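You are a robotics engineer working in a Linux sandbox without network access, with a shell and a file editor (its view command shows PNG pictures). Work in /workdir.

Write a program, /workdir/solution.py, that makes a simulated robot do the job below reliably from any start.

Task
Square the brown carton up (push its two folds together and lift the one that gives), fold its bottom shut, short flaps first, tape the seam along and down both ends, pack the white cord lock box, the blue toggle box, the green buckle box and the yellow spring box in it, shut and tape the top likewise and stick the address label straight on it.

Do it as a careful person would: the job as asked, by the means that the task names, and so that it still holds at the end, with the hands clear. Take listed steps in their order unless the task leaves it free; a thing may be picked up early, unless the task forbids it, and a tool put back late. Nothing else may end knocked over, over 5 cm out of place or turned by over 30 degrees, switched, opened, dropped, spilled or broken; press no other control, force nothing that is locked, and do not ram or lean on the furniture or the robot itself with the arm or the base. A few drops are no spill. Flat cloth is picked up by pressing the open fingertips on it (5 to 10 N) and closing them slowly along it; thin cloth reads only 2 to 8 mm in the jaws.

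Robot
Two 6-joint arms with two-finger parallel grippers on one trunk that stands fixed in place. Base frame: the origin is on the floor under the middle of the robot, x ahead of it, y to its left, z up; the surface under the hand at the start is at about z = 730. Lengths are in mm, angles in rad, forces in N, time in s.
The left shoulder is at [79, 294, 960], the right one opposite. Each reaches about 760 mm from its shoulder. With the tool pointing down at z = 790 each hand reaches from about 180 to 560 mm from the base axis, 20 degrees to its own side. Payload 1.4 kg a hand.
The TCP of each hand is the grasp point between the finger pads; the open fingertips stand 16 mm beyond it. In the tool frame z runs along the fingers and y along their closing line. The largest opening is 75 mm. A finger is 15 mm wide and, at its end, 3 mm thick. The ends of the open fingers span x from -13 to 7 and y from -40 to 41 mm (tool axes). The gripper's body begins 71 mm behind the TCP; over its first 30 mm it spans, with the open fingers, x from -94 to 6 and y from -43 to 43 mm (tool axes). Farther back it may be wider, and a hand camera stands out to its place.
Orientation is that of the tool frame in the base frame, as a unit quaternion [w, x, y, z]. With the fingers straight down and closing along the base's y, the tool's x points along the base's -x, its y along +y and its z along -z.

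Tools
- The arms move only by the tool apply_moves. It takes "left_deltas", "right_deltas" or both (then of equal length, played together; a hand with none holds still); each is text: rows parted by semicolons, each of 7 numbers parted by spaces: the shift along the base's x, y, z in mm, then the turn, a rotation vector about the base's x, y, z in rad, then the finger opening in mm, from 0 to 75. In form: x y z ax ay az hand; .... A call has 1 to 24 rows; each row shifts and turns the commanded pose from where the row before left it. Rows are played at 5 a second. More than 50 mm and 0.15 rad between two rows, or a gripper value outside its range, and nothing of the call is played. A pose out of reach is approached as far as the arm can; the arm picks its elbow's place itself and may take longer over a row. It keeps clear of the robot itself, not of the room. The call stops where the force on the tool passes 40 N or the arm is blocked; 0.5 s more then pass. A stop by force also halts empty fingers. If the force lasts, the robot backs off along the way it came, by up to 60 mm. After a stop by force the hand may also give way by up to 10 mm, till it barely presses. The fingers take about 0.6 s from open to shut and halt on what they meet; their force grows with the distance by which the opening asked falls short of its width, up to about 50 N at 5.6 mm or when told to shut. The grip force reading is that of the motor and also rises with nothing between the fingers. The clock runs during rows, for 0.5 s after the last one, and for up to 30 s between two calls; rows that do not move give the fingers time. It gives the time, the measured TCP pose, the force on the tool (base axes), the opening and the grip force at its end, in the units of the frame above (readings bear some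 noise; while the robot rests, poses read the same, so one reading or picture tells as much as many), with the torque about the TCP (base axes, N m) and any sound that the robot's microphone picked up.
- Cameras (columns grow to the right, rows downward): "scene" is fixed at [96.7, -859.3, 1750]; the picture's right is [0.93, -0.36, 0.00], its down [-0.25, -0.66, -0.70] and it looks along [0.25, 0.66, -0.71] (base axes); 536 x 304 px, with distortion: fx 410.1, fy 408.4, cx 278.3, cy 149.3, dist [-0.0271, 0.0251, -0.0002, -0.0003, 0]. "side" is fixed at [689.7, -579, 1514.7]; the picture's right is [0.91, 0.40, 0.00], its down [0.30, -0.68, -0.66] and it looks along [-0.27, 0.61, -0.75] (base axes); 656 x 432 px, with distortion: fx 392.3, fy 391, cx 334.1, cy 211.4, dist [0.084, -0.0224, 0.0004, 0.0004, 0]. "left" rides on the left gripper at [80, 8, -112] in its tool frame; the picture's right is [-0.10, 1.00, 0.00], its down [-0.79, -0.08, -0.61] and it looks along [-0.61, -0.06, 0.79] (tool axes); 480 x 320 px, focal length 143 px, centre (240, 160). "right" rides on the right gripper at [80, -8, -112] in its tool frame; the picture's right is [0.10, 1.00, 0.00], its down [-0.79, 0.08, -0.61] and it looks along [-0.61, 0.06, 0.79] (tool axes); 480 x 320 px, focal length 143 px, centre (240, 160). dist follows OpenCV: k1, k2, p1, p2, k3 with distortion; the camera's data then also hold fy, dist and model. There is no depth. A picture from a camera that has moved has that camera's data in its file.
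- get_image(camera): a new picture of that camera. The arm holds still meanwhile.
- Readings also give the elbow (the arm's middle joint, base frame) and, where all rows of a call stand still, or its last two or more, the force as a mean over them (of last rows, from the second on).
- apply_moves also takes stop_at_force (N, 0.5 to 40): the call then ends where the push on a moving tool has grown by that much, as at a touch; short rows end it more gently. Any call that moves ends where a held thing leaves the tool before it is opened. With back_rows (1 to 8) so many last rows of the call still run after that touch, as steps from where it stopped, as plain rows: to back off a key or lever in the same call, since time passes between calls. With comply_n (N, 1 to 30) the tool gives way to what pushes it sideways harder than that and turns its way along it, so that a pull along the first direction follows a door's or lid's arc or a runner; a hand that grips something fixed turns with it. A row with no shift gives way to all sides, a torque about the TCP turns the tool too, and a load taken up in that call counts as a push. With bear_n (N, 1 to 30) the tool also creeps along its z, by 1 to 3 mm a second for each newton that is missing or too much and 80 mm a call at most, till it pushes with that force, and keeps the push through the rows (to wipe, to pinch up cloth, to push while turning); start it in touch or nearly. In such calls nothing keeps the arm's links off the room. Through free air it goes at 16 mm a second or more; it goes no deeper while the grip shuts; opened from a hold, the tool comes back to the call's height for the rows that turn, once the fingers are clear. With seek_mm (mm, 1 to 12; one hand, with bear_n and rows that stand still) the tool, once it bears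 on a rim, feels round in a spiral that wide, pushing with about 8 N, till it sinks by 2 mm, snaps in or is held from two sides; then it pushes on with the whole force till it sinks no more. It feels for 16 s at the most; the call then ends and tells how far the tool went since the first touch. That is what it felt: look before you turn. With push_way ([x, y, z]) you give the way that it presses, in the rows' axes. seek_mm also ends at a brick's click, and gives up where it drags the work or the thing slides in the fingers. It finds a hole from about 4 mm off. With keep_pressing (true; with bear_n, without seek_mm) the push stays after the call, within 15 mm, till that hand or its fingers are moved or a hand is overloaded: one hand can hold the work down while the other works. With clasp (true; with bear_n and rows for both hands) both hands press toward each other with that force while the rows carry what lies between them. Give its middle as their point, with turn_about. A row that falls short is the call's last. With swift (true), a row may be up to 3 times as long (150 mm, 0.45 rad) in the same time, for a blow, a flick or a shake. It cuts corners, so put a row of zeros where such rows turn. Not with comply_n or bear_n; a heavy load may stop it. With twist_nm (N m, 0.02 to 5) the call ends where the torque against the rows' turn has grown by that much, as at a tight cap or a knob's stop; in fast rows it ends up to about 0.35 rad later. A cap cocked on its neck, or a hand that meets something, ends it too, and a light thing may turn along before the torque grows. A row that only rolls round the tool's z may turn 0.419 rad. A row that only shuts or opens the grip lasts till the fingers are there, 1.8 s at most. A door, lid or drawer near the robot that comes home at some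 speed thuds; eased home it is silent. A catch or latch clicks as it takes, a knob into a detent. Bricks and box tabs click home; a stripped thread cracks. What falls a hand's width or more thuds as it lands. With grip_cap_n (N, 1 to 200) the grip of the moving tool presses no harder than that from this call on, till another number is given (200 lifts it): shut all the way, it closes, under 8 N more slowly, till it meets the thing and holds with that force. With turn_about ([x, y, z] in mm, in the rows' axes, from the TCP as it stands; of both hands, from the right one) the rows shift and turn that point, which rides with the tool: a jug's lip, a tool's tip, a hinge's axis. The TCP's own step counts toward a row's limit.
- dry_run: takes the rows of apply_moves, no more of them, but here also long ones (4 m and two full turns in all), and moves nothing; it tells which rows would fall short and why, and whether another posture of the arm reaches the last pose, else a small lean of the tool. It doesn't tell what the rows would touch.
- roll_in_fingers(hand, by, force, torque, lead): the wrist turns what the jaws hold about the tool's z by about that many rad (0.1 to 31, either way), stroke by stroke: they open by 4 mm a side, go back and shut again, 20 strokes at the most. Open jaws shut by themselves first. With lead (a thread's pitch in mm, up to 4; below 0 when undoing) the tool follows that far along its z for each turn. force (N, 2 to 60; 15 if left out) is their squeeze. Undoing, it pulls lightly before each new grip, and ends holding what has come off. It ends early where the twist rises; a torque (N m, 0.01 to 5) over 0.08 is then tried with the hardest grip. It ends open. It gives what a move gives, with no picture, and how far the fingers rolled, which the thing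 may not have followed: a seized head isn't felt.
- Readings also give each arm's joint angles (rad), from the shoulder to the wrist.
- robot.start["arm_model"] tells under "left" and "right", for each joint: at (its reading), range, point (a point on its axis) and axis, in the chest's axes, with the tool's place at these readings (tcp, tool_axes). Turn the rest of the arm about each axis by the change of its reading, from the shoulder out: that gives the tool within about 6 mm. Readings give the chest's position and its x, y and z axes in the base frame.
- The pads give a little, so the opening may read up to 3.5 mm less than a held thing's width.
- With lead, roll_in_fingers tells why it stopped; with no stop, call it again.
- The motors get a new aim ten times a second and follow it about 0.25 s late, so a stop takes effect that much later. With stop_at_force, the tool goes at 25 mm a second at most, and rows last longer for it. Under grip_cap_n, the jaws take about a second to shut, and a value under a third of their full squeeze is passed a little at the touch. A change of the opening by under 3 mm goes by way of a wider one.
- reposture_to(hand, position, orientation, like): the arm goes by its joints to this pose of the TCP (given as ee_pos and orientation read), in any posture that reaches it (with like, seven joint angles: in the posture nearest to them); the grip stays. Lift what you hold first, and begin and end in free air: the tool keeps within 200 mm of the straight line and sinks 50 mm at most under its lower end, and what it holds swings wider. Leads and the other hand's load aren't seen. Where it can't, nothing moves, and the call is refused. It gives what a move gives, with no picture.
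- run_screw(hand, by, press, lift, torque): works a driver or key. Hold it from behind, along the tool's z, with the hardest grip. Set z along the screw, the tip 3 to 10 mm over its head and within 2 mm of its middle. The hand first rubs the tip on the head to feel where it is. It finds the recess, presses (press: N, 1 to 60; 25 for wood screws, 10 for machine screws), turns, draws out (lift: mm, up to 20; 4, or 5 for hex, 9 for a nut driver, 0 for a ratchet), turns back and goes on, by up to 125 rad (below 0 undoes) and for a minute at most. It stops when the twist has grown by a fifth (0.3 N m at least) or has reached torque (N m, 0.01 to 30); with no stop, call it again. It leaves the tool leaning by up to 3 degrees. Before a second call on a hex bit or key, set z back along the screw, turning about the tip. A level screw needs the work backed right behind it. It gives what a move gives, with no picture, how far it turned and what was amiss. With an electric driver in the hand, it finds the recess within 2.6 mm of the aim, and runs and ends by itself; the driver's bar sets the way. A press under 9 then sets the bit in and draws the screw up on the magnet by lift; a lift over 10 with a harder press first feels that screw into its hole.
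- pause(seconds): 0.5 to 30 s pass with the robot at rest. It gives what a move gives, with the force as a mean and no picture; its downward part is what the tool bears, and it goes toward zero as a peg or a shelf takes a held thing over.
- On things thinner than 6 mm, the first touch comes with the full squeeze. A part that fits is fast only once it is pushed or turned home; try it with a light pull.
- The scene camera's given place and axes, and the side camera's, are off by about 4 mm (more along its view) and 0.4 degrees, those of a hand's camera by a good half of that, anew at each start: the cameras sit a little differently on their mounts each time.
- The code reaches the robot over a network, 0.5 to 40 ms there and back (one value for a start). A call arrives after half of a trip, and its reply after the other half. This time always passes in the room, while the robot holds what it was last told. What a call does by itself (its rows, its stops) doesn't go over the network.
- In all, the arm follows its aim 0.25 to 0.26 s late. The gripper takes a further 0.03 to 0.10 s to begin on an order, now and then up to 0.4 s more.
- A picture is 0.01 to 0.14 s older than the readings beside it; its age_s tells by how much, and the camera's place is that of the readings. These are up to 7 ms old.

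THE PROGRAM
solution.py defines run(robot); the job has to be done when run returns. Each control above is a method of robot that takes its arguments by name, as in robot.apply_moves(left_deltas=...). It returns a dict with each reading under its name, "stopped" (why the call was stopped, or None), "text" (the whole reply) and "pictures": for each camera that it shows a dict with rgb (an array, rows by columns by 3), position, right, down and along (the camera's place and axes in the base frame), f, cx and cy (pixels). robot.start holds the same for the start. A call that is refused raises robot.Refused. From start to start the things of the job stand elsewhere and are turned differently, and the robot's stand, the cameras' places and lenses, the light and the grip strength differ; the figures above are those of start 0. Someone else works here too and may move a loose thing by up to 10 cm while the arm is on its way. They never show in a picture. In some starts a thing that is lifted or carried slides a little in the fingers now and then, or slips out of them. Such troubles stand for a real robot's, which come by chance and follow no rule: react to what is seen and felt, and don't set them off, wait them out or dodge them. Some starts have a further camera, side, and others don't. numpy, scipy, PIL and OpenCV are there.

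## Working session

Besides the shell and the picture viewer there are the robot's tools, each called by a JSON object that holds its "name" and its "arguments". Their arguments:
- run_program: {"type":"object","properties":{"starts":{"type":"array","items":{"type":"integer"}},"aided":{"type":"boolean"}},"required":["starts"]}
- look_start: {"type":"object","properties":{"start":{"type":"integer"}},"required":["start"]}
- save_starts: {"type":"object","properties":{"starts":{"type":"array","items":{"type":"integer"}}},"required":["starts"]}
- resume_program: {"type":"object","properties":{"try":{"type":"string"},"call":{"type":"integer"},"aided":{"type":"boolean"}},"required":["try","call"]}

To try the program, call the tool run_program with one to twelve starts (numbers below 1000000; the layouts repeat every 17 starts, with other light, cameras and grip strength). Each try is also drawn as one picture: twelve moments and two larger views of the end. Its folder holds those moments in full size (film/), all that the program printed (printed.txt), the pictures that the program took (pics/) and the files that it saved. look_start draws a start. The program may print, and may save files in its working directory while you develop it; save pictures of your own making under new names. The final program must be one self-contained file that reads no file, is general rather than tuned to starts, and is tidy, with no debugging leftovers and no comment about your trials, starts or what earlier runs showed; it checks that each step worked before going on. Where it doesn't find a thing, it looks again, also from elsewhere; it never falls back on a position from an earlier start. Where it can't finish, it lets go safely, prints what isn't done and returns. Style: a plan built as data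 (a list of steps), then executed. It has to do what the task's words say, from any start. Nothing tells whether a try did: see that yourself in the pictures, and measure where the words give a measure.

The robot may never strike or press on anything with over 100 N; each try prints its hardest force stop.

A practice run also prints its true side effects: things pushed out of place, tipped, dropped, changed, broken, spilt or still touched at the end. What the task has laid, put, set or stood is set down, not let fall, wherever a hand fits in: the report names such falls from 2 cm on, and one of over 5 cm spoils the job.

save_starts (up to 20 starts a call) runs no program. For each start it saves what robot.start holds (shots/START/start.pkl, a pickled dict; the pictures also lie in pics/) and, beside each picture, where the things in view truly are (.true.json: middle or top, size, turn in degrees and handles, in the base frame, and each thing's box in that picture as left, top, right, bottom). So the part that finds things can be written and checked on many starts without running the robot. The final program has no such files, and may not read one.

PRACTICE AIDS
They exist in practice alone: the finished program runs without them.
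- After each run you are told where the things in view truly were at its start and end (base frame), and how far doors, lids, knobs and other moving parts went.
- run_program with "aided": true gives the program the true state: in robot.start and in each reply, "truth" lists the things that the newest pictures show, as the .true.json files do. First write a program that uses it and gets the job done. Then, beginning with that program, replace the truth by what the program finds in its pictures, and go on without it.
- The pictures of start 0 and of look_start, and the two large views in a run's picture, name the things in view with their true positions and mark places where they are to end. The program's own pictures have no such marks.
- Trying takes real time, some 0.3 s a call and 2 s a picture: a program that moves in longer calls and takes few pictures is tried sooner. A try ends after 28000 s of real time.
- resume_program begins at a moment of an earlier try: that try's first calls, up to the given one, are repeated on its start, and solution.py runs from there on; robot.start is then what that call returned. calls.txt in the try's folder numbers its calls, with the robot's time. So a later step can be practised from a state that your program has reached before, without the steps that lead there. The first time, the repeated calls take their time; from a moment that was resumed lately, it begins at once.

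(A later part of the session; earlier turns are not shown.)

```bash
cd /workdir; cat src/f_holds.py
```

```text
# ---------------------------------------------------------------------------
# Choosing hand poses. Nothing moves here, so work places can be tried out in thought.
# ---------------------------------------------------------------------------

Choice = collections.namedtuple("Choice", "merit poses hand gap")

AT_TIP = shift(3, 0, -TIP)                  # puts the middle of the fingertips at a frame's origin
OWN_END = {"left": 0, "right": 2}           # the short side of the carton that a hand works at
SHORT_FOLD = (-20, 0, 30, 60, 95, 125, 145, 160)
ON_STACK = 95                               # a short flap lies on the boxes
LONG_FOLD = (-14, 0, 15, 30, 45, 60, 75, 90)
SPREAD = (22, 4, -14)                       # bends a long flap outward
SHORT_PUSH, LONG_PUSH, HOLD_PUSH = 4.5, 8, 19    # to fold a flap, and to hold flaps down
AMPLE = 18                                  # merit that needs no bettering
ROLL_DOWN = 0.25                            # the share of a tumble that is made on the table
BRINK = 12                                  # things are kept this far from the table's edge
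TAPING_GRIP = shift(-54, -17, -4) @ pointing(0, 0, 180)
HOVER = shift(z=-60)                        # from a grip back to where the hand waits
BOX_GAP, GUN_GAP, LABEL_GAP = 60, 60, 40    # openings beside these things

# Angle of the short walls and push between the folds, as the flat carton opens.
OPENING = ((0, 7), (6, 10), (6, 16), (7, 22), (9, 26), (13, 26), (19, 20), (30, 11), (45, 7), (60, 5), (74, 4))
STOP_GAP = 7                                # the left fingers stand this far from their fold
OVERBEND = (100, 115, 128, 140)

# Along the seam and layer of each box. They are stacked under the right short flap, which
# can then be held down on them, and leave the left one room to be creased right in.
SLOTS = ((-50, 0), (15, 0), (-58, 1), (2, 1))
LABEL_ASIDE = 32                            # from the seam to the label's middle

# The roller's way: along the seam, above the top, and how far the gun's head swings back.
REACH = END + ROLLER_RADIUS
STROKE = {"over": (-REACH - 25, 25, -3), "before": (-REACH - 20, -52, -3),
          "start": (-REACH, -52, -3), "rise": (-REACH, -8, 0),
          "on": (-HALF_LENGTH + 8, ROLLER_RADIUS, 0), "tacked": (-35, ROLLER_RADIUS, 0),
          "off": (HALF_LENGTH - 12, ROLLER_RADIUS, -10), "cut": (REACH + 1, -6, -24)}


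def touching(poses, normal):
    """Poses whose fingertips' middle is on a surface, moved so that they just touch it."""
    corners = (TIP_CORNERS - TIP_CORNERS.mean(0)) @ np.swapaxes(poses[..., :3, :3], -1, -2)
    return moved(poses, -(corners * normal[..., None, :]).sum(-1).min(-1)[..., None] * normal)


def on_pads(tools, most=0.45):
    """Whether leaning fingers bear down with their pads. Their edges are slippery."""
    return abs(tools[:, 2, 0]) < most


def first_touch(poses, plate, height):
    """The point of the shut fingers that lies deepest in a plate, which faces x and ends at some z."""
    points = carry(inv(plate) @ poses, SHUT_FINGERS)
    deepest = np.where(points[..., 2] < height, points[..., 0], np.inf).argmin(-1)
    return np.take_along_axis(points, deepest[..., None, None], -2)[..., 0, :]


def long_push(carton, side, slope, size):
    return -size * carton.flap(side, np.clip(slope, 25, 90))[:3, 0]


def gun_on(carton, along, above, swing):
    """Pose of the gun with its roller at a place of the stroke."""
    return (carton.pose @ shift(along, 0, TOP + above) @ turn("y", 90 + swing) @ turn("x", -90)
            @ shift(*-ROLLER))


def roller_push(carton, place):
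    """The force that makes the tape stick at a place of the stroke."""
    return 5 * carton.pose[:3, 0] * (place in ("start", "rise")) - 6.5 * Z * (place in ("on", "tacked", "off"))


def tumble_between(carton, goal):
    """The quarter turn about its length, if any, that takes a carton to a goal."""
    return wrap(90 * round(azimuth(carton.pose[2, 1:3]) / 90 - azimuth(goal.pose[2, 1:3]) / 90))


def carton_way(carton, goal):
    """The carton at moments of its way to a goal. From a tumble it lands on an edge and rolls down."""
    tumble, goal = tumble_between(carton, goal), rested(goal)
    landing = goal.at(goal.pose @ turn("x", -ROLL_DOWN * tumble))
    edge = landing.points()[:, 2].argmin()
    landing = rested(landing.at(moved(landing.pose, goal.points()[edge] - landing.points()[edge])))
    aloft = (1 - ROLL_DOWN) * tumble
    way = [carton.at(blend(carton.pose, landing.pose @ turn("x", -aloft), share) @ turn("x", share * aloft))
           for share in np.linspace(0, 1, 5)]
    return [carton] + [rested(moment, 16 if tumble else 5) for moment in way] + [landing, goal]


def clasped_walls(hand, way):
    """The wall that faces a hand, at each moment of the carton's way.

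    The frame is at the point from which the carton hangs as it is to land. It lies a little to one side,
    so that the squeeze keeps the carton from going back toward flat.
    """
    side = max(range(4), key=lambda side: -SIGN[hand] * way[3].wall(side)[1, 0])
    pivot = point_of(inv(way[-1].wall(side)), *way[-1].balance_point() + 14 * Z)
    aside = np.clip(0.4 * way[0].skew + (5 if way[0].ends[0] == "bottom" else -5), -15, 15) * cos(180 * side)
    return np.array([moment.wall(side) for moment in way]) @ shift(0, *np.clip(pivot[1:], -24, 24) + (aside, 0))


def sliding_way(thing, goal):
    return [thing.at(blend(thing.pose, goal.pose, share)) for share in np.linspace(0, 1, 4)]


def bed_of(carton):
    """Frame on the table under the left fold of the lying carton, x along it."""
    return spot(*point_of(carton.wall(3), y=HALF_LENGTH)[:2], TABLE, yaw_of(carton.pose))


def right_fold(angle):
    """The fold that gives, in the frame of bed_of."""
    radius = 2 * HALF_WIDTH + 5 * sin(angle)
    return shift(-2 * HALF_LENGTH - CARD * sin(angle) - radius * cos(angle), 0, radius * sin(angle) + CARD)


def box_grips(offsets, leans, tilts):
    """Tool poses in a box's frame, across its width, and how awkward each is."""
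    end, offset, lean, tilt = combinations((0, 180), offsets, leans, tilts)
    grips = (turn("z", end) @ shift(offset, 0, 2 - abs(tilt) / 3) @ turn("x", tilt) @ pointing(180, lean)
             @ shift(z=abs(lean) / 5) @ AT_TIP)
    return grips, abs(lean) / 6 + abs(tilt)


def lifting_grips(name, thing):
    """Tool poses in the frame of a box or the gun, from the side that is up, and how awkward each is."""
    face = FACES[(thing.pose @ FACES)[:, 2, 2].argmax()]
    if name == "gun":
        along, end, lean = combinations((-54, -62, -70), (0, 180), range(-10, 41, 10))
        return (shift(along, -17) @ face @ shift(z=-4 * abs(face[2, 2])) @ pointing(0, lean, end),
                abs(lean) / 3 - along / 3)
    offsets, tilts = ((0,), (0,)) if thing.askew() else ((0, 15), range(-16, 17, 8))
    grips, cost = box_grips(offsets, range(-20, 51, 10), tilts)
    return face @ shift(z=abs(face[:3, 2]) @ BOX_HALF - BOX_HALF[2]) @ grips, cost


def within_reach(hand, thing):
    return norm(origin(thing.pose - ARM_BASE[hand])[:2]) < 680


def righting(thing, way):
    """A thing after at most a quarter turn toward upright, and how it leans, and how high, when let go for that."""
    tilt, axis = tilt_of(thing.pose), unit(np.cross(Z, thing.pose[2, :3]))
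    if tilt > 135:
        return thing.at(thing.pose @ turn("x", 90 * way)), turn("x", -18 * way), 18
    whole, lean = (twist(np.r_[0, 0, 0, np.radians(angle) * axis]) for angle in (tilt, -35 * (tilt > 45)))
    return thing.at(thing.pose @ whole), lean, 9 * (tilt > 45)


class Planner(Mover):
    def choose(self, hand, poses, gap, cost=0, ceiling=np.inf, **conditions):
        merit = np.minimum(self.merit(hand, poses, gap, **conditions), ceiling)
        best = np.argmax(merit - cost - 50 * (merit <= 0) + self.whim * self.random.random(len(merit)))
        return Choice(merit[best], poses[best], hand, gap)

    def on_carton(self, hand, poses, gap, cost, states, **conditions):
        """The best of poses that touch the carton, which is in given states meanwhile."""
        return self.choose(hand, poses, gap, cost, near=[[state] for state in states],
                           skip=("carton",), **conditions)

    def pick_poses(self, hand, name, grips, gap, cost=0, places=None):
        """A hand over and at a thing, with the same grip at each of some places."""
        places = places or [self.things[name]]
        poses = [place.pose @ grips @ back for place in places for back in (HOVER, np.eye(4))]
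        return self.choose(hand, np.stack(poses, 1), gap, cost, skip=(name, "table"),
                           near=[[self.things["table"], place.solid()] for place in places for _ in range(2)], margin=5)

    def drag_poses(self, hand, name, way, at, directions=range(-90, 91, 15), rolls=(0, 65, -65, 90, -90), gap=0, **conditions):
        """The fingertips at a point of a thing, all along its way over the table."""
        angles = np.array(combinations(directions, (10, 25, 35, 45, 55, 62), rolls))
        direction, lean, roll = angles[:, on_pads(pointing(*angles), 1 if gap else 0.6)]
        tips = np.array([point_of(moment.pose, *at) for moment in way])
        tips = np.vstack([tips[0] + 45 * Z, tips, tips[-1] + 45 * Z])
        poses = touching(shift(*tips.T) @ pointing(direction, lean, roll)[:, None] @ AT_TIP, Z)
        return self.choose(hand, poses, gap, lean / 4, skip=(name, "table"), margin=3,
                           near=[[moment, self.things["table"]] for moment in way[:1] + way], **conditions)

    def sliding_poses(self, way):
        """Both hands on the flat carton, as far apart as they can well be."""
        beside = None
        for hand in HANDS:
            options = []
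            for along, across in ((130, 0), (130, 80), (130, -80), (60, 90), (60, -90)):
                options.append(self.drag_poses(hand, "carton", way, (-SIGN[hand] * along, 2 * CARD, across), beside=beside))
                if options[-1].merit > AMPLE / 2:
                    break
            choice = max(options, key=operator.attrgetter("merit"))
            yield choice
            beside = self.sweep(hand, choice.poses, 0).reshape(len(choice.poses), -1, 4)

    def at_folds(self, hand, carton, angles, tools, gap, above=0, slants=turn("x", vec(0, -10, -20, -30))):
        """Tool poses given in the frame of bed_of, with the first of some slants that does well."""
        carton = carton.at(carton.pose @ shift(STOP_GAP))
        poses = np.stack([bed_of(carton) @ shift(*origin(place)) @ slants @ tool for place, tool in tools], 1)
        lowest = carry(poses, TIP_CORNERS)[..., 2].min(-1)
        poses = moved(poses, np.maximum(TABLE + above - lowest, 0)[..., None] * Z)
        return self.choose(hand, poses, gap, 7 * np.arange(len(slants)), skip=("carton", "table"),
                           near=[[carton.opened(max(angle, 2)), self.things["table"]] for angle in angles])

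    def stop_poses(self, carton, angles):
        """The left fingers over and on the table beside the left fold, as the walls rise.

        The flat carton gives most easily if just a corner of them meets it, level with the crease.
        """
        stations = [(45, angles[0])] + [(0, angle) for angle in angles]
        corner = {} if angles[0] else {"slants": turn("z", vec(22, 35, 48))}
        tools = [(shift(6 if corner else 2.5, 0, z), pointing(0, -max(32, angle - 52), 90) @ AT_TIP)
                 for z, angle in stations]
        return self.at_folds("left", carton, [angle for _, angle in stations], tools, 0, **corner)

    def lift_poses(self, carton):
        """The shut right fingers over, before and against the right fold, as it rises.

        They lean over the carton: it opens only if they bear on the upper edge of the fold.
        """
        angles = [angle for angle, _ in OPENING]
        tools = [(right_fold(angle), pointing(0, -10 - angle / 18, 90)
                  @ shift(0, -3, np.interp(angle, (0, 10, 60), (0, 5, 20))) @ AT_TIP) for angle in angles]
        before = [(moved(tools[0][0], (-22, 0, z)), tools[0][1]) for z in (45, 0)]
        return self.at_folds("right", carton, [0, 0] + angles, before + tools, 0, above=1)

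    def hook_poses(self, carton, angles):
        """The open right fingers over, before and astride the right fold."""
        def hook(depth):
            return pointing(0, 22, 90) @ shift(0, OPEN / 2, depth) @ AT_TIP

        tools = ([(moved(right_fold(angles[0]), (-30, 0, z)), hook(20)) for z in (45, 0)]
                 + [(right_fold(angle), hook(22)) for angle in angles]
                 + [(right_fold(angle), hook(28)) for angle in OVERBEND])
        return self.at_folds("right", carton, [angles[0]] * 2 + [*angles, *OVERBEND], tools, OPEN)

    def squaring_poses(self, carton):
        yield self.lift_poses(carton)
        yield self.stop_poses(carton, (0, OPENING[-1][0]))
        yield self.stop_poses(carton, (22, OVERBEND[0]))
        yield self.hook_poses(carton, (22, 60))

    def packing_poses(self, carton, number, name=None, box=None):
        """The left hand over and at a box, if one is given, and on its way down into the carton."""
        along, layer = SLOTS[number]
        grips, cost = box_grips((14, 26), (0, 8, 16), (0,))
        k, tilt, pitch, across = combinations(range(len(grips)), (0, 6, 12), (10, 25), (0, 10))
        grips, cost = grips[k.astype(int)], cost[k.astype(int)] + tilt / 4 + across / 10
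        height = -SHORT_HINGE + CARD / 2 + (2 * layer + 1) * BOX_HALF[2]
        drop = np.maximum(4 + BOX_HALF[1] * sin(tilt), 0 if layer else 11)
        slot = carton.pose @ shift(along, across, height + drop) @ turn("z", 90)
        rise = LONG_HINGE + FLAP + 45 - height
        poses = [moved(slot, share * rise * Z) @ turn("x", tilt) @ turn("y", share ** 2 * pitch) @ grips
                 for share in (1, 0.7, 0.35, 0)]
        poses = [pose @ inv(grips) @ turn("z", 180 * (grips[:, 0, 0] < 0)) @ grips for pose in poses]
        near = [[carton]] * len(poses)
        if box:
            poses = [box.pose @ grips @ HOVER, box.pose @ grips] + poses
            near = [[self.things["table"], carton]] * 2 + near
        return self.choose("left", np.stack(poses, 1), BOX_GAP + 4, cost, near=near, margin=3,
                           skip=("carton", "table", name))

    def label_poses(self, carton, skip=()):
        """One hand at the feeder and on the carton with the label, the other pressing it on, and its place there."""
        label, options = self.things["label"], []
        veer, first, lean, roll, facing, side = combinations(range(-60, 61, 15), (44, 52, 60, 68), (62, 68), (90, -90),
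                                                             (0, 180), (1, -1))
        taking, laying = (shift(-LABEL_THIRD - 1) @ pointing(veer, angle, roll) @ AT_TIP for angle in (first, lean))
        goals = carton.pose @ shift(0, side * LABEL_ASIDE, TOP + 3) @ turn("z", facing)
        poses = np.stack([label.pose @ shift(x, 0, z) @ taking for x, z in ((-45, 14), (0, 0), (-25, 55))]
                         + [goals @ shift(x, 0, z) @ laying for x, z in ((20, 85), (0, 0), (-55, 12))], 1)
        for hand in HANDS:
            hold = self.choose(hand, poses, 12, abs(veer) / 2 + (68 - lean) / 2 + 68 - first - side - roll / 90,
                               near=[[self.things["feeder"]]] * 3 + [[carton]] * 3,
                               skip=("carton", "label", "feeder", *skip))
            goal = inv(carton.pose) @ goals[(poses == hold.poses).all((1, 2, 3)).argmax()]
            options.append((hold, hold if hold.merit < -6 else self.press_poses(
                OTHER[hand], carton, [origin(goal)[:2]], repeats=goal[0, 0] * vec(LABEL_THIRD, 5),
                beside=self.sweep(hand, hold.poses[4:], 12)), goal))
        return max(options, key=lambda option: min(option[0].merit, option[1].merit))

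    def labelling_poses(self, carton):
        return self.label_poses(carton, ("gun",))[:2] if "label" in self.things else ()

    def clasp_poses(self, hand, way):
        """Shut fingers against a wall: before, all along the carton's way, and after.

        The carton can swivel on the fingertips, so they need to follow only a share of its turn.
        """
        tumble, walls = tumble_between(way[0], way[-1]), clasped_walls(hand, way) @ shift(CARD / 2)
        phase, slant, side, behind = combinations(range(0, 360, 10 if tumble else 20), (20, 29, 38, 50), (-1, 1),
                                                  (0,) if tumble else (0, 0.35, 0.7))
        rolled = SIGN[hand] * ROLL_DOWN * tumble * np.eye(len(way))[-1]
        swivel = -behind[:, None] * wrap(yaw_of(walls) - yaw_of(walls[3]))
        grips = turn("y", -90) @ turn("z", phase) @ turn("x", side * slant) @ AT_TIP
        poses = touching(walls @ turn("x", rolled) @ turn("z", swivel) @ grips[:, None], walls[:, :3, 0])
        before, after = (moved(poses[:, [k]], 22 * walls[k, :3, 0]) for k in (0, -1))
        return self.on_carton(hand, np.concatenate([before, poses, after], 1), 0,
                              abs(slant - 38) / 4 + 6 * behind, way[:1] + way + way[-1:])

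    def straddle_poses(self, carton, **conditions):
        """Open left fingers above and on the two long flaps, ahead of the gun."""
        lean, swing, roll, along = combinations(range(10, 61, 10), range(-45, 46, 9), (0, 180), (45, 70))
        poses = touching(carton.pose @ shift(along, 0, TOP) @ pointing(180 + swing, lean, roll) @ AT_TIP, Z)
        return self.on_carton("left", np.stack([moved(poses, 70 * Z), poses], 1), OPEN,
                              abs(swing) / 3 + abs(lean - 35) / 10 + along / 8,
                              [carton.shut()] * 2, pushes=np.outer((0, -HOLD_PUSH), Z), **conditions)

    def stroke_poses(self, carton, gun):
        """The right hand's poses along the stroke, for a gun held as given."""
        poses = np.array([gun_on(carton, *place) for place in STROKE.values()]) @ inv(gun.pose)
        pushes = np.array([roller_push(carton, place) for place in STROKE])
        return self.on_carton("right", poses[None], 22, 0, [carton.shut()] * len(poses), held=gun,
                              pushes=pushes, at=point_of(gun.pose, *ROLLER))

    def sweep(self, hand, poses, gap, held=None):
        """All the balls of an arm at some poses."""
        arm = self.arms[hand]
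        return arm.balls(arm.solve(poses)[0], gap, held).reshape(-1, 4)

    def taping_poses(self, carton, gun=make_gun().at(inv(TAPING_GRIP))):
        """The stroke, and the hold on both flaps while it starts."""
        stroke = self.stroke_poses(carton, gun)
        yield stroke
        yield self.straddle_poses(carton, beside=self.sweep("right", stroke.poses[[2, 5]], 22, gun) + vec(0, 0, 0, 20))

    def push_poses(self, hand, carton, side):
        """Fingers that push a long flap shut from outside.

        Best they lean over its edge: then they bear down from the start and do not tip the carton.
        """
        direction, lean, roll = combinations(range(0, 360, 20), (15, 25, 35, 45, 55), range(0, 360, 30))
        flaps = np.array([carton.flap(side, angle) @ shift(CARD / 2) for angle in LONG_FOLD])
        points = origin(flaps @ shift(z=np.interp(LONG_FOLD, (15, 60), (60, 54))))
        tips = touching(shift(*points.T) @ pointing(direction, lean, roll)[:, None] @ AT_TIP, flaps[:, :3, 0])
        touch = first_touch(tips, flaps, FLAP)
        poses = moved(tips, -touch[..., :1] * flaps[:, :3, 0] - touch[:, 1:2, 1:2] / 2 * flaps[0, :3, 1])
        edge_on = abs(tips[:, 1, :3, 0] @ flaps[1, :3, 0]) > 0.9
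        cost = self.awkwardness(hand, carton, direction) + abs(touch[:, 1, 0] + 12) / 1.2 + 6 * edge_on
        pushes = np.array([long_push(carton, side, angle + 12, (LONG_PUSH + 4) * (angle >= 0)) for angle in LONG_FOLD])
        return self.on_carton(hand, poses, 0, cost,
                              [carton.folded({side: max(angle, 0)}) for angle in LONG_FOLD], pushes=pushes)

    def backing_poses(self, hand, carton, side, **conditions):
        """A fingertip before and against a long wall, just under its crease."""
        direction, lean, roll = combinations(range(0, 360, 20), (15, 25, 35, 45, 55), range(0, 360, 30))
        wall = carton.wall(side) @ shift(CARD / 2, 0, LONG_HINGE - 14)
        tips = shift(*origin(wall)) @ pointing(direction, lean, roll) @ AT_TIP
        offsets = vec(20, 0)[:, None] * X - first_touch(tips, wall, 14)[:, None] * vec(1, 1, 0)
        poses = moved(tips[:, None], offsets @ wall[:3, :3].T)
        return self.on_carton(hand, poses, 0, self.awkwardness(hand, carton, direction),
                              [carton.folding(4 - side)] * 2, pushes=np.outer((0, -LONG_PUSH), wall[:3, 0]), **conditions)

    def spread_poses(self, carton, sides):
        """For each hand, a fingertip above, inside and against one of the long flaps, which it bends outward."""
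        direction, lean, roll = combinations(range(0, 360, 20), (15, 25, 35, 45), range(0, 360, 30))
        beside = None
        for hand, side in zip(HANDS, sides):
            flaps = np.array([carton.flap(side, angle) for angle in SPREAD]) @ turn("z", 180) @ shift(CARD / 2)
            tips = shift(*origin(flaps @ shift(z=60)).T) @ pointing(direction, lean, roll)[:, None] @ AT_TIP
            poses = moved(tips, -first_touch(tips, flaps, FLAP)[..., :1] * flaps[:, :3, 0])
            choice = self.on_carton(hand, np.concatenate([moved(poses[:, :1], 45 * Z), poses], 1), 0,
                                    self.awkwardness(hand, carton, direction), [carton] * 4, beside=beside)
            yield choice
            beside = self.sweep(hand, choice.poses, 0)

    def awkwardness(self, hand, carton, direction):
        """A cost for a hand that does not come from its own end of the carton."""
        return abs(wrap(direction + 180 - yaw_of(carton.wall(OWN_END[hand])))) / 15

    def short_flap_poses(self, hand, carton, most=180):
        """A fingertip that folds a short flap in, with the palm between the long flaps.

        The more upright the fingers end, the farther they bend it.
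        """
        side, angles = OWN_END[hand], np.minimum(SHORT_FOLD, most)
        first, last, aside, roll = combinations((25, 35, 45), (2, 8, 14), (-12, -6, 0, 6, 12), (90, -90))
        poses = []
        for angle in angles:
            lean = last + (first - last) * np.interp(angle, (0, 95, 150), (1, 0.53, 0))
            tool = carton.wall(side) @ turn("x", aside) @ pointing(180, lean, roll)
            across = carton.wall(side)[:3, 1]
            centring = np.clip(-(tool[:, :3, :3] @ vec(-40, 0, -85)) @ across, -42, 42)
            tool[:, :3, 3] = point_of(carton.flap(side, np.minimum(angle, 162 - last)), 4, 0, 55) + centring[:, None] * across
            poses.append(tool @ AT_TIP)
        states = [carton.folded({side: max(angle, 0) if angle < 130 else np.nan}) for angle in angles]
        return self.on_carton(hand, np.stack(poses, 1), 0, abs(aside) / 3 + (45 - first) / 5 + last / 2, states,
                              ceiling=np.interp(last, (2, 8, 14), (30, 8, 5)))

    def press_poses(self, hand, carton, places, height=TOP, repeats=(0,), **conditions):
        """A fingertip above and on the top, at one of some places (along, across), repeated at steps along the seam."""
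        *angles, k = combinations(range(0, 360, 30), (10, 25, 40, 52), range(0, 360, 30), range(len(places)))
        tools = pointing(*angles) @ AT_TIP
        tools, k = tools[on_pads(tools)], k[on_pads(tools)]
        along, across = np.array(places, float)[k.astype(int)].T
        poses = [touching(carton.pose @ shift(along + step, across, height) @ tools, Z) for step in repeats]
        return self.on_carton(hand, np.stack([moved(poses[0], 50 * Z), *poses], 1), 0, k, [carton] * (1 + len(poses)),
                              pushes=np.outer([0] + [-15] * len(poses), Z), **conditions)

    def long_flap_poses(self, carton, side, packed=False):
        """The hand that pushes a long flap shut, its poses, and those of the other hand.

        The other hand backs the opposite wall or, on the boxes, holds the short flap down.
        """
        carton, options = carton.folded(dict.fromkeys(SHORT_SIDES, 90)), []
        for hand in ("left",) if packed else ("right", "left")[::int(sin(90 * side))]:
            push = self.push_poses(hand, carton, side)
            beside = self.sweep(hand, push.poses[[1, -1]], 0)
            if packed:
                hold = self.press_poses("right", carton.folded({2: ON_STACK}).folding(side),
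                                        [(-62, -across * sin(90 * side)) for across in (26, 38)],
                                        SHORT_HINGE - 8, beside=beside)
            else:
                hold = self.backing_poses(OTHER[hand], carton, 4 - side, beside=beside)
            options.append((hand, push, hold))
            if min(push.merit, hold.merit) > AMPLE:
                break
        return max(options, key=lambda option: min(option[1].merit, option[2].merit))

    def folding_poses(self, carton, packed):
        """All that it still takes to shut the upper flaps."""
        if carton.flaps[0, SHORT_SIDES].min() < FOLDED:
            carton = carton.folded(dict.fromkeys(range(4), 0))
            yield self.short_flap_poses("left", carton)
            yield self.short_flap_poses("right", carton, ON_STACK if packed else 180)
        if carton.flaps[0, FAR] < FOLDED:
            yield from self.long_flap_poses(carton, FAR, packed)[1:]
        if carton.flaps[0, NEAR] < FOLDED:
            yield from self.long_flap_poses(carton.folded({FAR: 53}), NEAR)[1:]

    def filling_poses(self, carton):
        """All that packing the carton and shutting it on the boxes takes."""
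        for number in range(len(BOXES) - 1):
            yield self.packing_poses(carton, number)
        yield from self.folding_poses(carton, True)

    def turning_poses(self, carton, motion):
        """A clasp that gives the carton a turn in its own frame."""
        for hand in HANDS:
            yield self.clasp_poses(hand, carton_way(carton, carton.at(carton.pose @ motion)))

    def footing(self, thing, skip, room=0):
        """What a thing on the table has to spare (mm) from the edge and, beyond some room, from the others."""
        inside = (TABLE_HALF - abs(carry(inv(self.things["table"].pose), thing.feet())[:, :2])).min()
        return min(inside - BRINK, block_distance(thing.points(), self.obstacles(skip + ("table",))).min() - 8 - room)

    def best_place(self, places, needs, least=0):
        """The first of some places where all needs are amply met, or else the best."""
        best, most = None, least
        for count, place in enumerate(itertools.islice(places, 60 if least else 500)):
            merit = np.inf
            for choice in needs(place):
                merit = min(merit, choice.merit)
                if merit <= most:
                    break
            if merit > most:
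                best, most = place, merit
            if best and most > AMPLE * (1 - count / 70):
                break
        return best

    def free_places(self, name, thing, ideal, yaws, spread=(180, 270), room=0):
        """A thing at free places of the table, those near an ideal (x, y, yaw) first."""
        level = inv(spot(*origin(thing.pose)[:2], 0, yaw_of(thing.pose))) @ rested(thing).pose
        x, y, yaw = combinations(range(-spread[0], spread[0] + 1, 30), range(-spread[1], spread[1] + 1, 45), yaws)
        poses, table = spot(ideal[0] + x, ideal[1] + y, 0, yaw) @ level, self.things["table"].pose
        spare = carry(inv(table) @ poses @ inv(thing.pose), thing.feet())[..., 0].min(-1) + TABLE_HALF[0] - BRINK
        order = np.argsort(norm(np.c_[x, 0.6 * y, 3 * (yaw - ideal[2])], axis=1) + np.interp(spare, (0, 30), (70, 0)))
        poses = moved(poses, np.clip(1 - spare, 0, 35)[:, None] * table[:3, 0])[order]
        on_table = (abs(origin(inv(table) @ poses)[:, :2]) < TABLE_HALF).all(1)
        for place in map(thing.at, poses[on_table & (block_distance(origin(poses), self.obstacles((name, "table"))) > 40)]):
            if self.footing(place, (name,), room) > 0:
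                yield place
```

```bash
cd /workdir; sed -n 1,330p src/h_steps.py
```

```text
# ---------------------------------------------------------------------------
# The steps of the job
# ---------------------------------------------------------------------------

CREASE_TIME = 14                            # seconds that a fold is held to make it stay
LABEL_PUSH = 11                             # makes the label stick
SLIDING = 3                                 # pull that a thing under a fingertip needs
LOOSE = (*BOXES, "gun")

# The hand that takes a loose thing, its opening on the way there, the thing's sizes where it is gripped,
# the squeeze that it bears, and the place (x, y, yaw) where it is least in the way.
Handling = collections.namedtuple("Handling", "hand gap sizes squeeze aside")
HANDLING = {"gun": Handling("right", GUN_GAP, (0, 22, 30), 200, (390, -480, 75)),
            **dict.fromkeys(BOXES, Handling("left", OPEN - 3, 2 * BOX_HALF, 20, (380, 420, 0)))}


class Station(collections.namedtuple("Station", "needs ideal yaws urgent", defaults=(None,))):
    """Where the carton is worked on.

    It names the hand poses that are to be possible there, the ideal place (x, y, yaw), the yaws
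    that are tried, and how many of the poses are enough to leave the carton where it is.
    """

    def first(self, count):
        return self._replace(needs=lambda *given: itertools.islice(self.needs(*given), count))


SQUARING = Station(Planner.squaring_poses, (420, -90, 90), (*range(60, 121, 10), 115, 125))
FOLDING = Station(functools.partial(Planner.folding_poses, packed=False), (400, -10, 100), range(55, 131, 15), 2)
TAPING = Station(Planner.taping_poses, (430, -60, 124), (116, 124, 132, 140))
HALF_TURNED = Station(functools.partial(Planner.turning_poses, motion=turn("z", -95)), (460, 0, 45), (40, 45, 52))
TURNED = Station(Planner.taping_poses, (440, -45, -52), (-38, -44, -52, -60))
TUMBLING = Station(functools.partial(Planner.turning_poses, motion=turn("x", 90)), (425, -20, 90), (80, 90, 100))
FILLING = Station(Planner.filling_poses, (405, 60, 100), range(70, 121, 10))
CLOSING = FILLING._replace(needs=functools.partial(Planner.folding_poses, packed=True), urgent=2)
ASIDE = Station(lambda *_: (), (440, 150, 105), (75, 90, 105, 120, 135))
LABELLING = Station(Planner.labelling_poses, (430, 60, 90), range(60, 131, 10))


class Job(Watcher):
    def begin_step(self):
        self.whim, self.shunned = 0, []

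    def think_again(self, trouble):
        """After a failed try: choose other poses and, at last or if room was lacking, another place for the carton."""
        self.whim += 4
        if "carton" in self.things and (isinstance(trouble, (NoRoom, NoWay)) or self.whim == 12):
            self.shunned.append(self.things["carton"].pose)

    def shuns(self, carton, within=(55, 20)):
        return any(np.less(apart(carton.tidied().pose, pose), within).all() for pose in self.shunned)

    def get_ready(self):
        self.survey()
        self.gun_home, self.packed = self.things["gun"], []

    @contextlib.contextmanager
    def without(self, names):
        """Plan as if some things were out of the way."""
        self.ignored = names
        yield
        self.ignored = ()

    def loose(self):
        """The loose things that are on the table, the nearest first."""
        return sorted(set(LOOSE) & set(self.things), key=lambda name: norm(origin(self.things[name].pose)))

    def park(self, hand):
        """Take a hand out of the way, to its own side."""
        x, y, z, lean = combinations((230, 280, 340), (260, 320, 380), (980, 1040, 1120), (20, 40))
        poses = shift(x, -SIGN[hand] * y, z) @ pointing(0, lean)
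        choice = self.choose(hand, poses[:, None], OPEN, abs(y - 350) / 20 + abs(x - 280) / 50 + z / 100,
                             held=self.arms[hand].held, beside=self.standing_balls(OTHER[hand]))
        if choice.merit > 0:
            self.travel(hand, choice.poses[0])

    def reach(self, *choices):
        """Bring hands to the first poses of their choices, one after the other."""
        def hindered(choice):
            poses, room = (choice.poses, 3 * ROOM) if len(choices) == 1 else (choice.poses[0], ROOM)
            return ball_distance(self.sweep(choice.hand, poses, choice.gap, self.arms[choice.hand].held),
                                 self.standing_balls(OTHER[choice.hand])) < room

        if min(choice.merit for choice in choices) <= -6:
            raise NoRoom("no room for the hands")
        order = sorted(choices, key=hindered)
        for attempt in range(3):
            try:
                if attempt or hindered(order[0]):
                    self.park(OTHER[order[0].hand])
                for choice in order:
                    self.travel(choice.hand, choice.poses[0], None if self.arms[choice.hand].held else choice.gap)
                return
            except NoWay:
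                order.reverse()
        raise NoWay("no free way for the hands")

    def approach(self, name, *choices):
        """Bring hands to a thing. Gives their poses, adjusted to what is seen from there."""
        before = self.things[name].pose
        self.reach(*choices)
        after = self.confirm(name).pose
        distance, angle = apart(before, after)
        if distance > 12 or angle > 7:
            raise Trouble(f"the {name} has moved")
        for other in self.loose():
            if other != name and self.has_moved(other):
                raise Trouble(f"the {other} has moved")
        return [after @ inv(before) @ choice.poses for choice in choices]

    def stand_clear(self):
        for hand in HANDS:
            with contextlib.suppress(NoWay):
                self.park(hand)

    def recover(self):
        """After a mishap, get back to empty hands that stand clear, as far as that can be done."""
        self.ignored, self.unknown = (), []
        for remedy in (self.ease_off, self.back_away, self.set_down, self.stand_clear, self.find_shaken):
            with contextlib.suppress(Trouble, self.robot.Refused):
                remedy()

    def ease_off(self):
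        self.wait(1)
        for hand, arm in self.arms.items():
            if arm.held and arm.held.name in LOOSE and (hand == self.slipped or self.opening(hand) < 10):
                self.things[arm.held.name] = levelled(arm.held.at(arm.pose() @ arm.held.pose), shaken=True)
                arm.held = None
        self.slipped = None
        self.move({hand: [Aim(arm.pose(), arm.aim.gap)] for hand, arm in self.arms.items()}, SLOW, dwell=1)

    def back_away(self):
        """Draw the hands back, and lift them till they are free."""
        def hemmed_in(hand):
            balls = self.standing_balls(hand)
            return (block_distance(balls[:, :3], self.screens(HANDS)) - balls[:, 3]).min() < 10

        self.nudge({hand: 25 * Z - 25 * arm.aim.pose[:3, 2] for hand, arm in self.arms.items()}, SLOW)
        for hand in filter(hemmed_in, 4 * HANDS):
            self.nudge({hand: 35 * Z}, SLOW)

    def set_down(self, names=LOOSE):
        """Put what the hands hold of some things back where it was taken from."""
        for hand, arm in self.arms.items():
            if arm.held and arm.held.name in names:
                with contextlib.suppress(NoWay):
                    self.park(OTHER[hand])
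                self.put(hand, arm.held.rest)

    def find_shaken(self):
        for name in self.loose():
            if self.things[name].shaken:
                self.see(name)

    # -- Loose things --------------------------------------------------------

    def pick(self, name, choice):
        """Take a thing from the table, with the first two poses of a choice."""
        hand, (_, gap, sizes, squeeze, _) = choice.hand, HANDLING[name]
        arm, grip = self.arms[hand], self.approach(name, choice._replace(gap=gap))[0][1]
        thing = self.things[name]
        self.move({hand: [Aim(grip @ shift(z=-40), gap)]}, 10, dwell=1)
        self.settle(hand)
        self.move({hand: [Aim(grip, gap)]}, 10, dwell=1)
        self.grip(hand, 0, grip_cap_n=squeeze)
        if abs(self.opening(hand) - sizes[abs(grip[:3, 1] @ thing.pose[:3, :3]).argmax()]) > 6:
            self.grip(hand, gap)
            self.things[name] = thing.at(thing.pose, shaken=True)
            raise Trouble(f"the fingers missed the {name}")
        arm.held = self.things.pop(name).at(inv(grip) @ thing.pose, name=name, rest=thing.pose)
        self.nudge({hand: 45 * Z - 25 * arm.aim.pose[:3, 2]}, 10)

    def put(self, hand, pose):
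        """Set down what a hand holds."""
        arm = self.arms[hand]
        tool, gap = pose @ inv(arm.held.pose), min(self.opening(hand) + 26, OPEN - 3)
        self.travel(hand, moved(tool, 45 * Z - 15 * tool[:3, 2]))
        self.move({hand: [Aim(moved(tool, 20 * Z)), Aim(tool)]}, SLOW, dwell=1)
        self.things[arm.held.name], arm.held = arm.held.at(pose), None
        self.move({hand: [Aim(tool)]}, dwell=2)
        self.grip(hand, gap)
        self.move({hand: [Aim(tool @ HOVER, gap)]})

    def relocate(self, name, suitable=bool, ideal=None):
        """Move a box or the gun to a suitable place, near an ideal one or else off to the side.

        If it lies askew, it is set down so that it tips toward upright.
        """
        own, gap, *_, aside = HANDLING[name]

        def can_lift(hand):
            return self.pick_poses(hand, name, lifting_grips(name, self.things[name])[0], gap).merit >= 3

        for _ in range(2):
            if not can_lift(own):
                with contextlib.suppress(NoRoom):
                    self.pull_nearer(name)
        thing, ideal = self.things[name], ideal or aside
        grips, cost = lifting_grips(name, thing)
        righted, lean, above = righting(thing, self.random.choice((-1, 1)))

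        def released(place):
            return rested(place.at(place.pose @ lean), above)

        def needs(place):
            yield self.pick_poses(hand, name, grips, gap - 14 * (above > 0), cost, [thing, released(place)])

        yaws = ideal[2] + (np.arange(-180, 180, 20) if name == "gun" or above else np.arange(-100, 101, 25))
        for hand in (own, *filter(can_lift, [OTHER[own]])):
            middle = ideal if hand == own else (ideal[0], -ideal[1], ideal[2])
            places = self.free_places(name, righted, middle, yaws, (420, 540), 10 + above)
            goal = self.best_place((place for place in places if within_reach(hand, place) and suitable(place)), needs)
            if goal:
                break
        else:
            raise NoRoom(f"no place for the {name}")
        self.pick(name, next(needs(goal)))
        self.put(hand, released(goal).pose)
        self.things[name] = goal
        self.see(name)

    def set_upright(self, name):
        for _ in range(4):
            if not self.see(name).askew():
                return
            self.relocate(name)
        raise Trouble(f"the {name} does not come to lie upright")

    def lay_ready(self, name, poses_for):
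        """See to it that a thing lies where it can be taken with certain poses, and give those."""
        self.set_upright(name)
        if poses_for(self.see(name)).merit < 4:
            self.relocate(name, lambda place: poses_for(place).merit > 10)
        return poses_for(self.things[name])

    def make_room(self, names, way, choices):
        """Clear some loose things from where the hands and the carton are going to be."""
        balls = np.vstack([self.sweep(choice.hand, choice.poses, choice.gap) for choice in choices]
                          + [np.pad(moment.points(), ((0, 0), (0, 1))) for moment in way[1:]])

        def room(thing):
            return (block_distance(balls[:, :3], thing.blocks()) - balls[:, 3]).min()

        for name in self.loose():
            if name in names and room(self.things[name]) < ROOM and room(self.see(name)) < ROOM:
                self.relocate(name, lambda place: room(place) > ROOM + 8)

    # -- Moving the carton ---------------------------------------------------

    def suits(self, station, carton, least):
        """Whether the carton can be worked on where it is."""
        return (min(station.yaws) - 12 < yaw_of(carton.pose) < max(station.yaws) + 12
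                and self.footing(carton, ("carton",)) > -8 and not self.shuns(carton, (30, 10))
                and all(choice.merit > least for choice in station.first(station.urgent).needs(self, carton)))

    def place_carton(self, station):
        """See to it that the carton is at a station."""
        for least in (AMPLE / 2, 1, 0, -3):
            if self.suits(station, self.see("carton"), least):
                return
            self.move_carton(station)
        raise Trouble("the carton does not get to its place")

    def move_carton(self, station, tumble=0):
        """Clear a place for a station and move the carton there, or as far toward it as one hold allows."""
        carton = self.see("carton")
        for name in filter(self.has_moved, self.loose()):
            self.see(name)
        flat = carton.skew < -80
        way_to = functools.partial(sliding_way if flat else carton_way, carton)

        def holds(way):
            return self.sliding_poses(way) if flat else (self.clasp_poses(hand, way) for hand in HANDS)

        def search(station, tumble, least):
            def needs(place):
                yield from station.needs(self, place.tidied())
                way = way_to(place)
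                if min(self.footing(moment, ("carton",)) for moment in way[2:-1]) > -12:
                    yield from holds(way)
                else:
                    yield Choice(-100, None, None, None)

            places = self.free_places("carton", carton.at(carton.pose @ turn("x", tumble)), station.ideal, station.yaws,
                                      room=14 if tumble else 4)
            goal = self.best_place(itertools.filterfalse(self.shuns, places), needs, least)
            return goal and (way_to(goal), list(needs(goal)))

        wishes = [(station, tumble, AMPLE / 2), (station.first(station.urgent), tumble, 0)]
        if tumble:
            wishes += [(station.first(0), tumble, 0), (TUMBLING, 0, 0)]
        else:
            yaw = (yaw_of(carton.pose) + station.ideal[2]) / 2
            wishes.append((ASIDE._replace(ideal=(*station.ideal[:2], yaw), yaws=(yaw - 12, yaw, yaw + 12)), 0, 0))
        for wish in wishes:
            for names in [(), BOXES][:1 + (len(self.packed) < len(BOXES))] + [LOOSE] * (station is not TAPING):
                with self.without(names):
                    found = search(*wish)
                with contextlib.suppress(NoRoom):
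                    if found:
                        way, choices = found
                        self.make_room(names, way, choices)
                        if np.greater(apart(way[-1].pose, carton.pose), (12, 4)).any():
                            (self.drag if flat else self.clasp)("carton", way, list(holds(way)))
                        return
        raise Trouble("no place to work on the carton")

    def tumble(self, station, end):
        """Give the carton a quarter turn about its length, toward having a given end up."""
        carton = self.see("carton")
        rises = carton.at(carton.pose @ turn("x", -90)).tidied().upper_end() == end
        self.move_carton(station, -90 if rises else 90)

    def drag(self, name, way, choices):
        """Slide a thing over the table, under shut fingertips or pinched between open ones."""
        poses, gap = dict(zip([choice.hand for choice in choices], self.approach(name, *choices))), choices[0].gap
        push = Z * (0 if gap else -8)
        self.move({hand: [Aim(poses[hand][1], gap), Aim(poses[hand][1], 0, push)] for hand in poses}, SLOW, dwell=3)
        self.things[name] = way[-1]
        self.move({hand: [Aim(pose, 0, push + SLIDING * unit(origin(pose - before)))
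                          for before, pose in zip(poses[hand][1:], poses[hand][2:-1])] for hand in poses}, SLOW)
        self.move({hand: [Aim(self.arms[hand].pose()), Aim(self.arms[hand].pose(), gap)] for hand in poses}, SLOW, dwell=3)
        self.nudge(dict.fromkeys(poses, 45 * Z))

    def pull_nearer(self, name):
        """Slide a thing that cannot be lifted where it lies toward the middle of the arm's reach."""
        thing, (hand, gap, *_) = self.things[name], HANDLING[name]
        inward = (origin(ARM_BASE[hand]) - origin(thing.pose))[:2]
```

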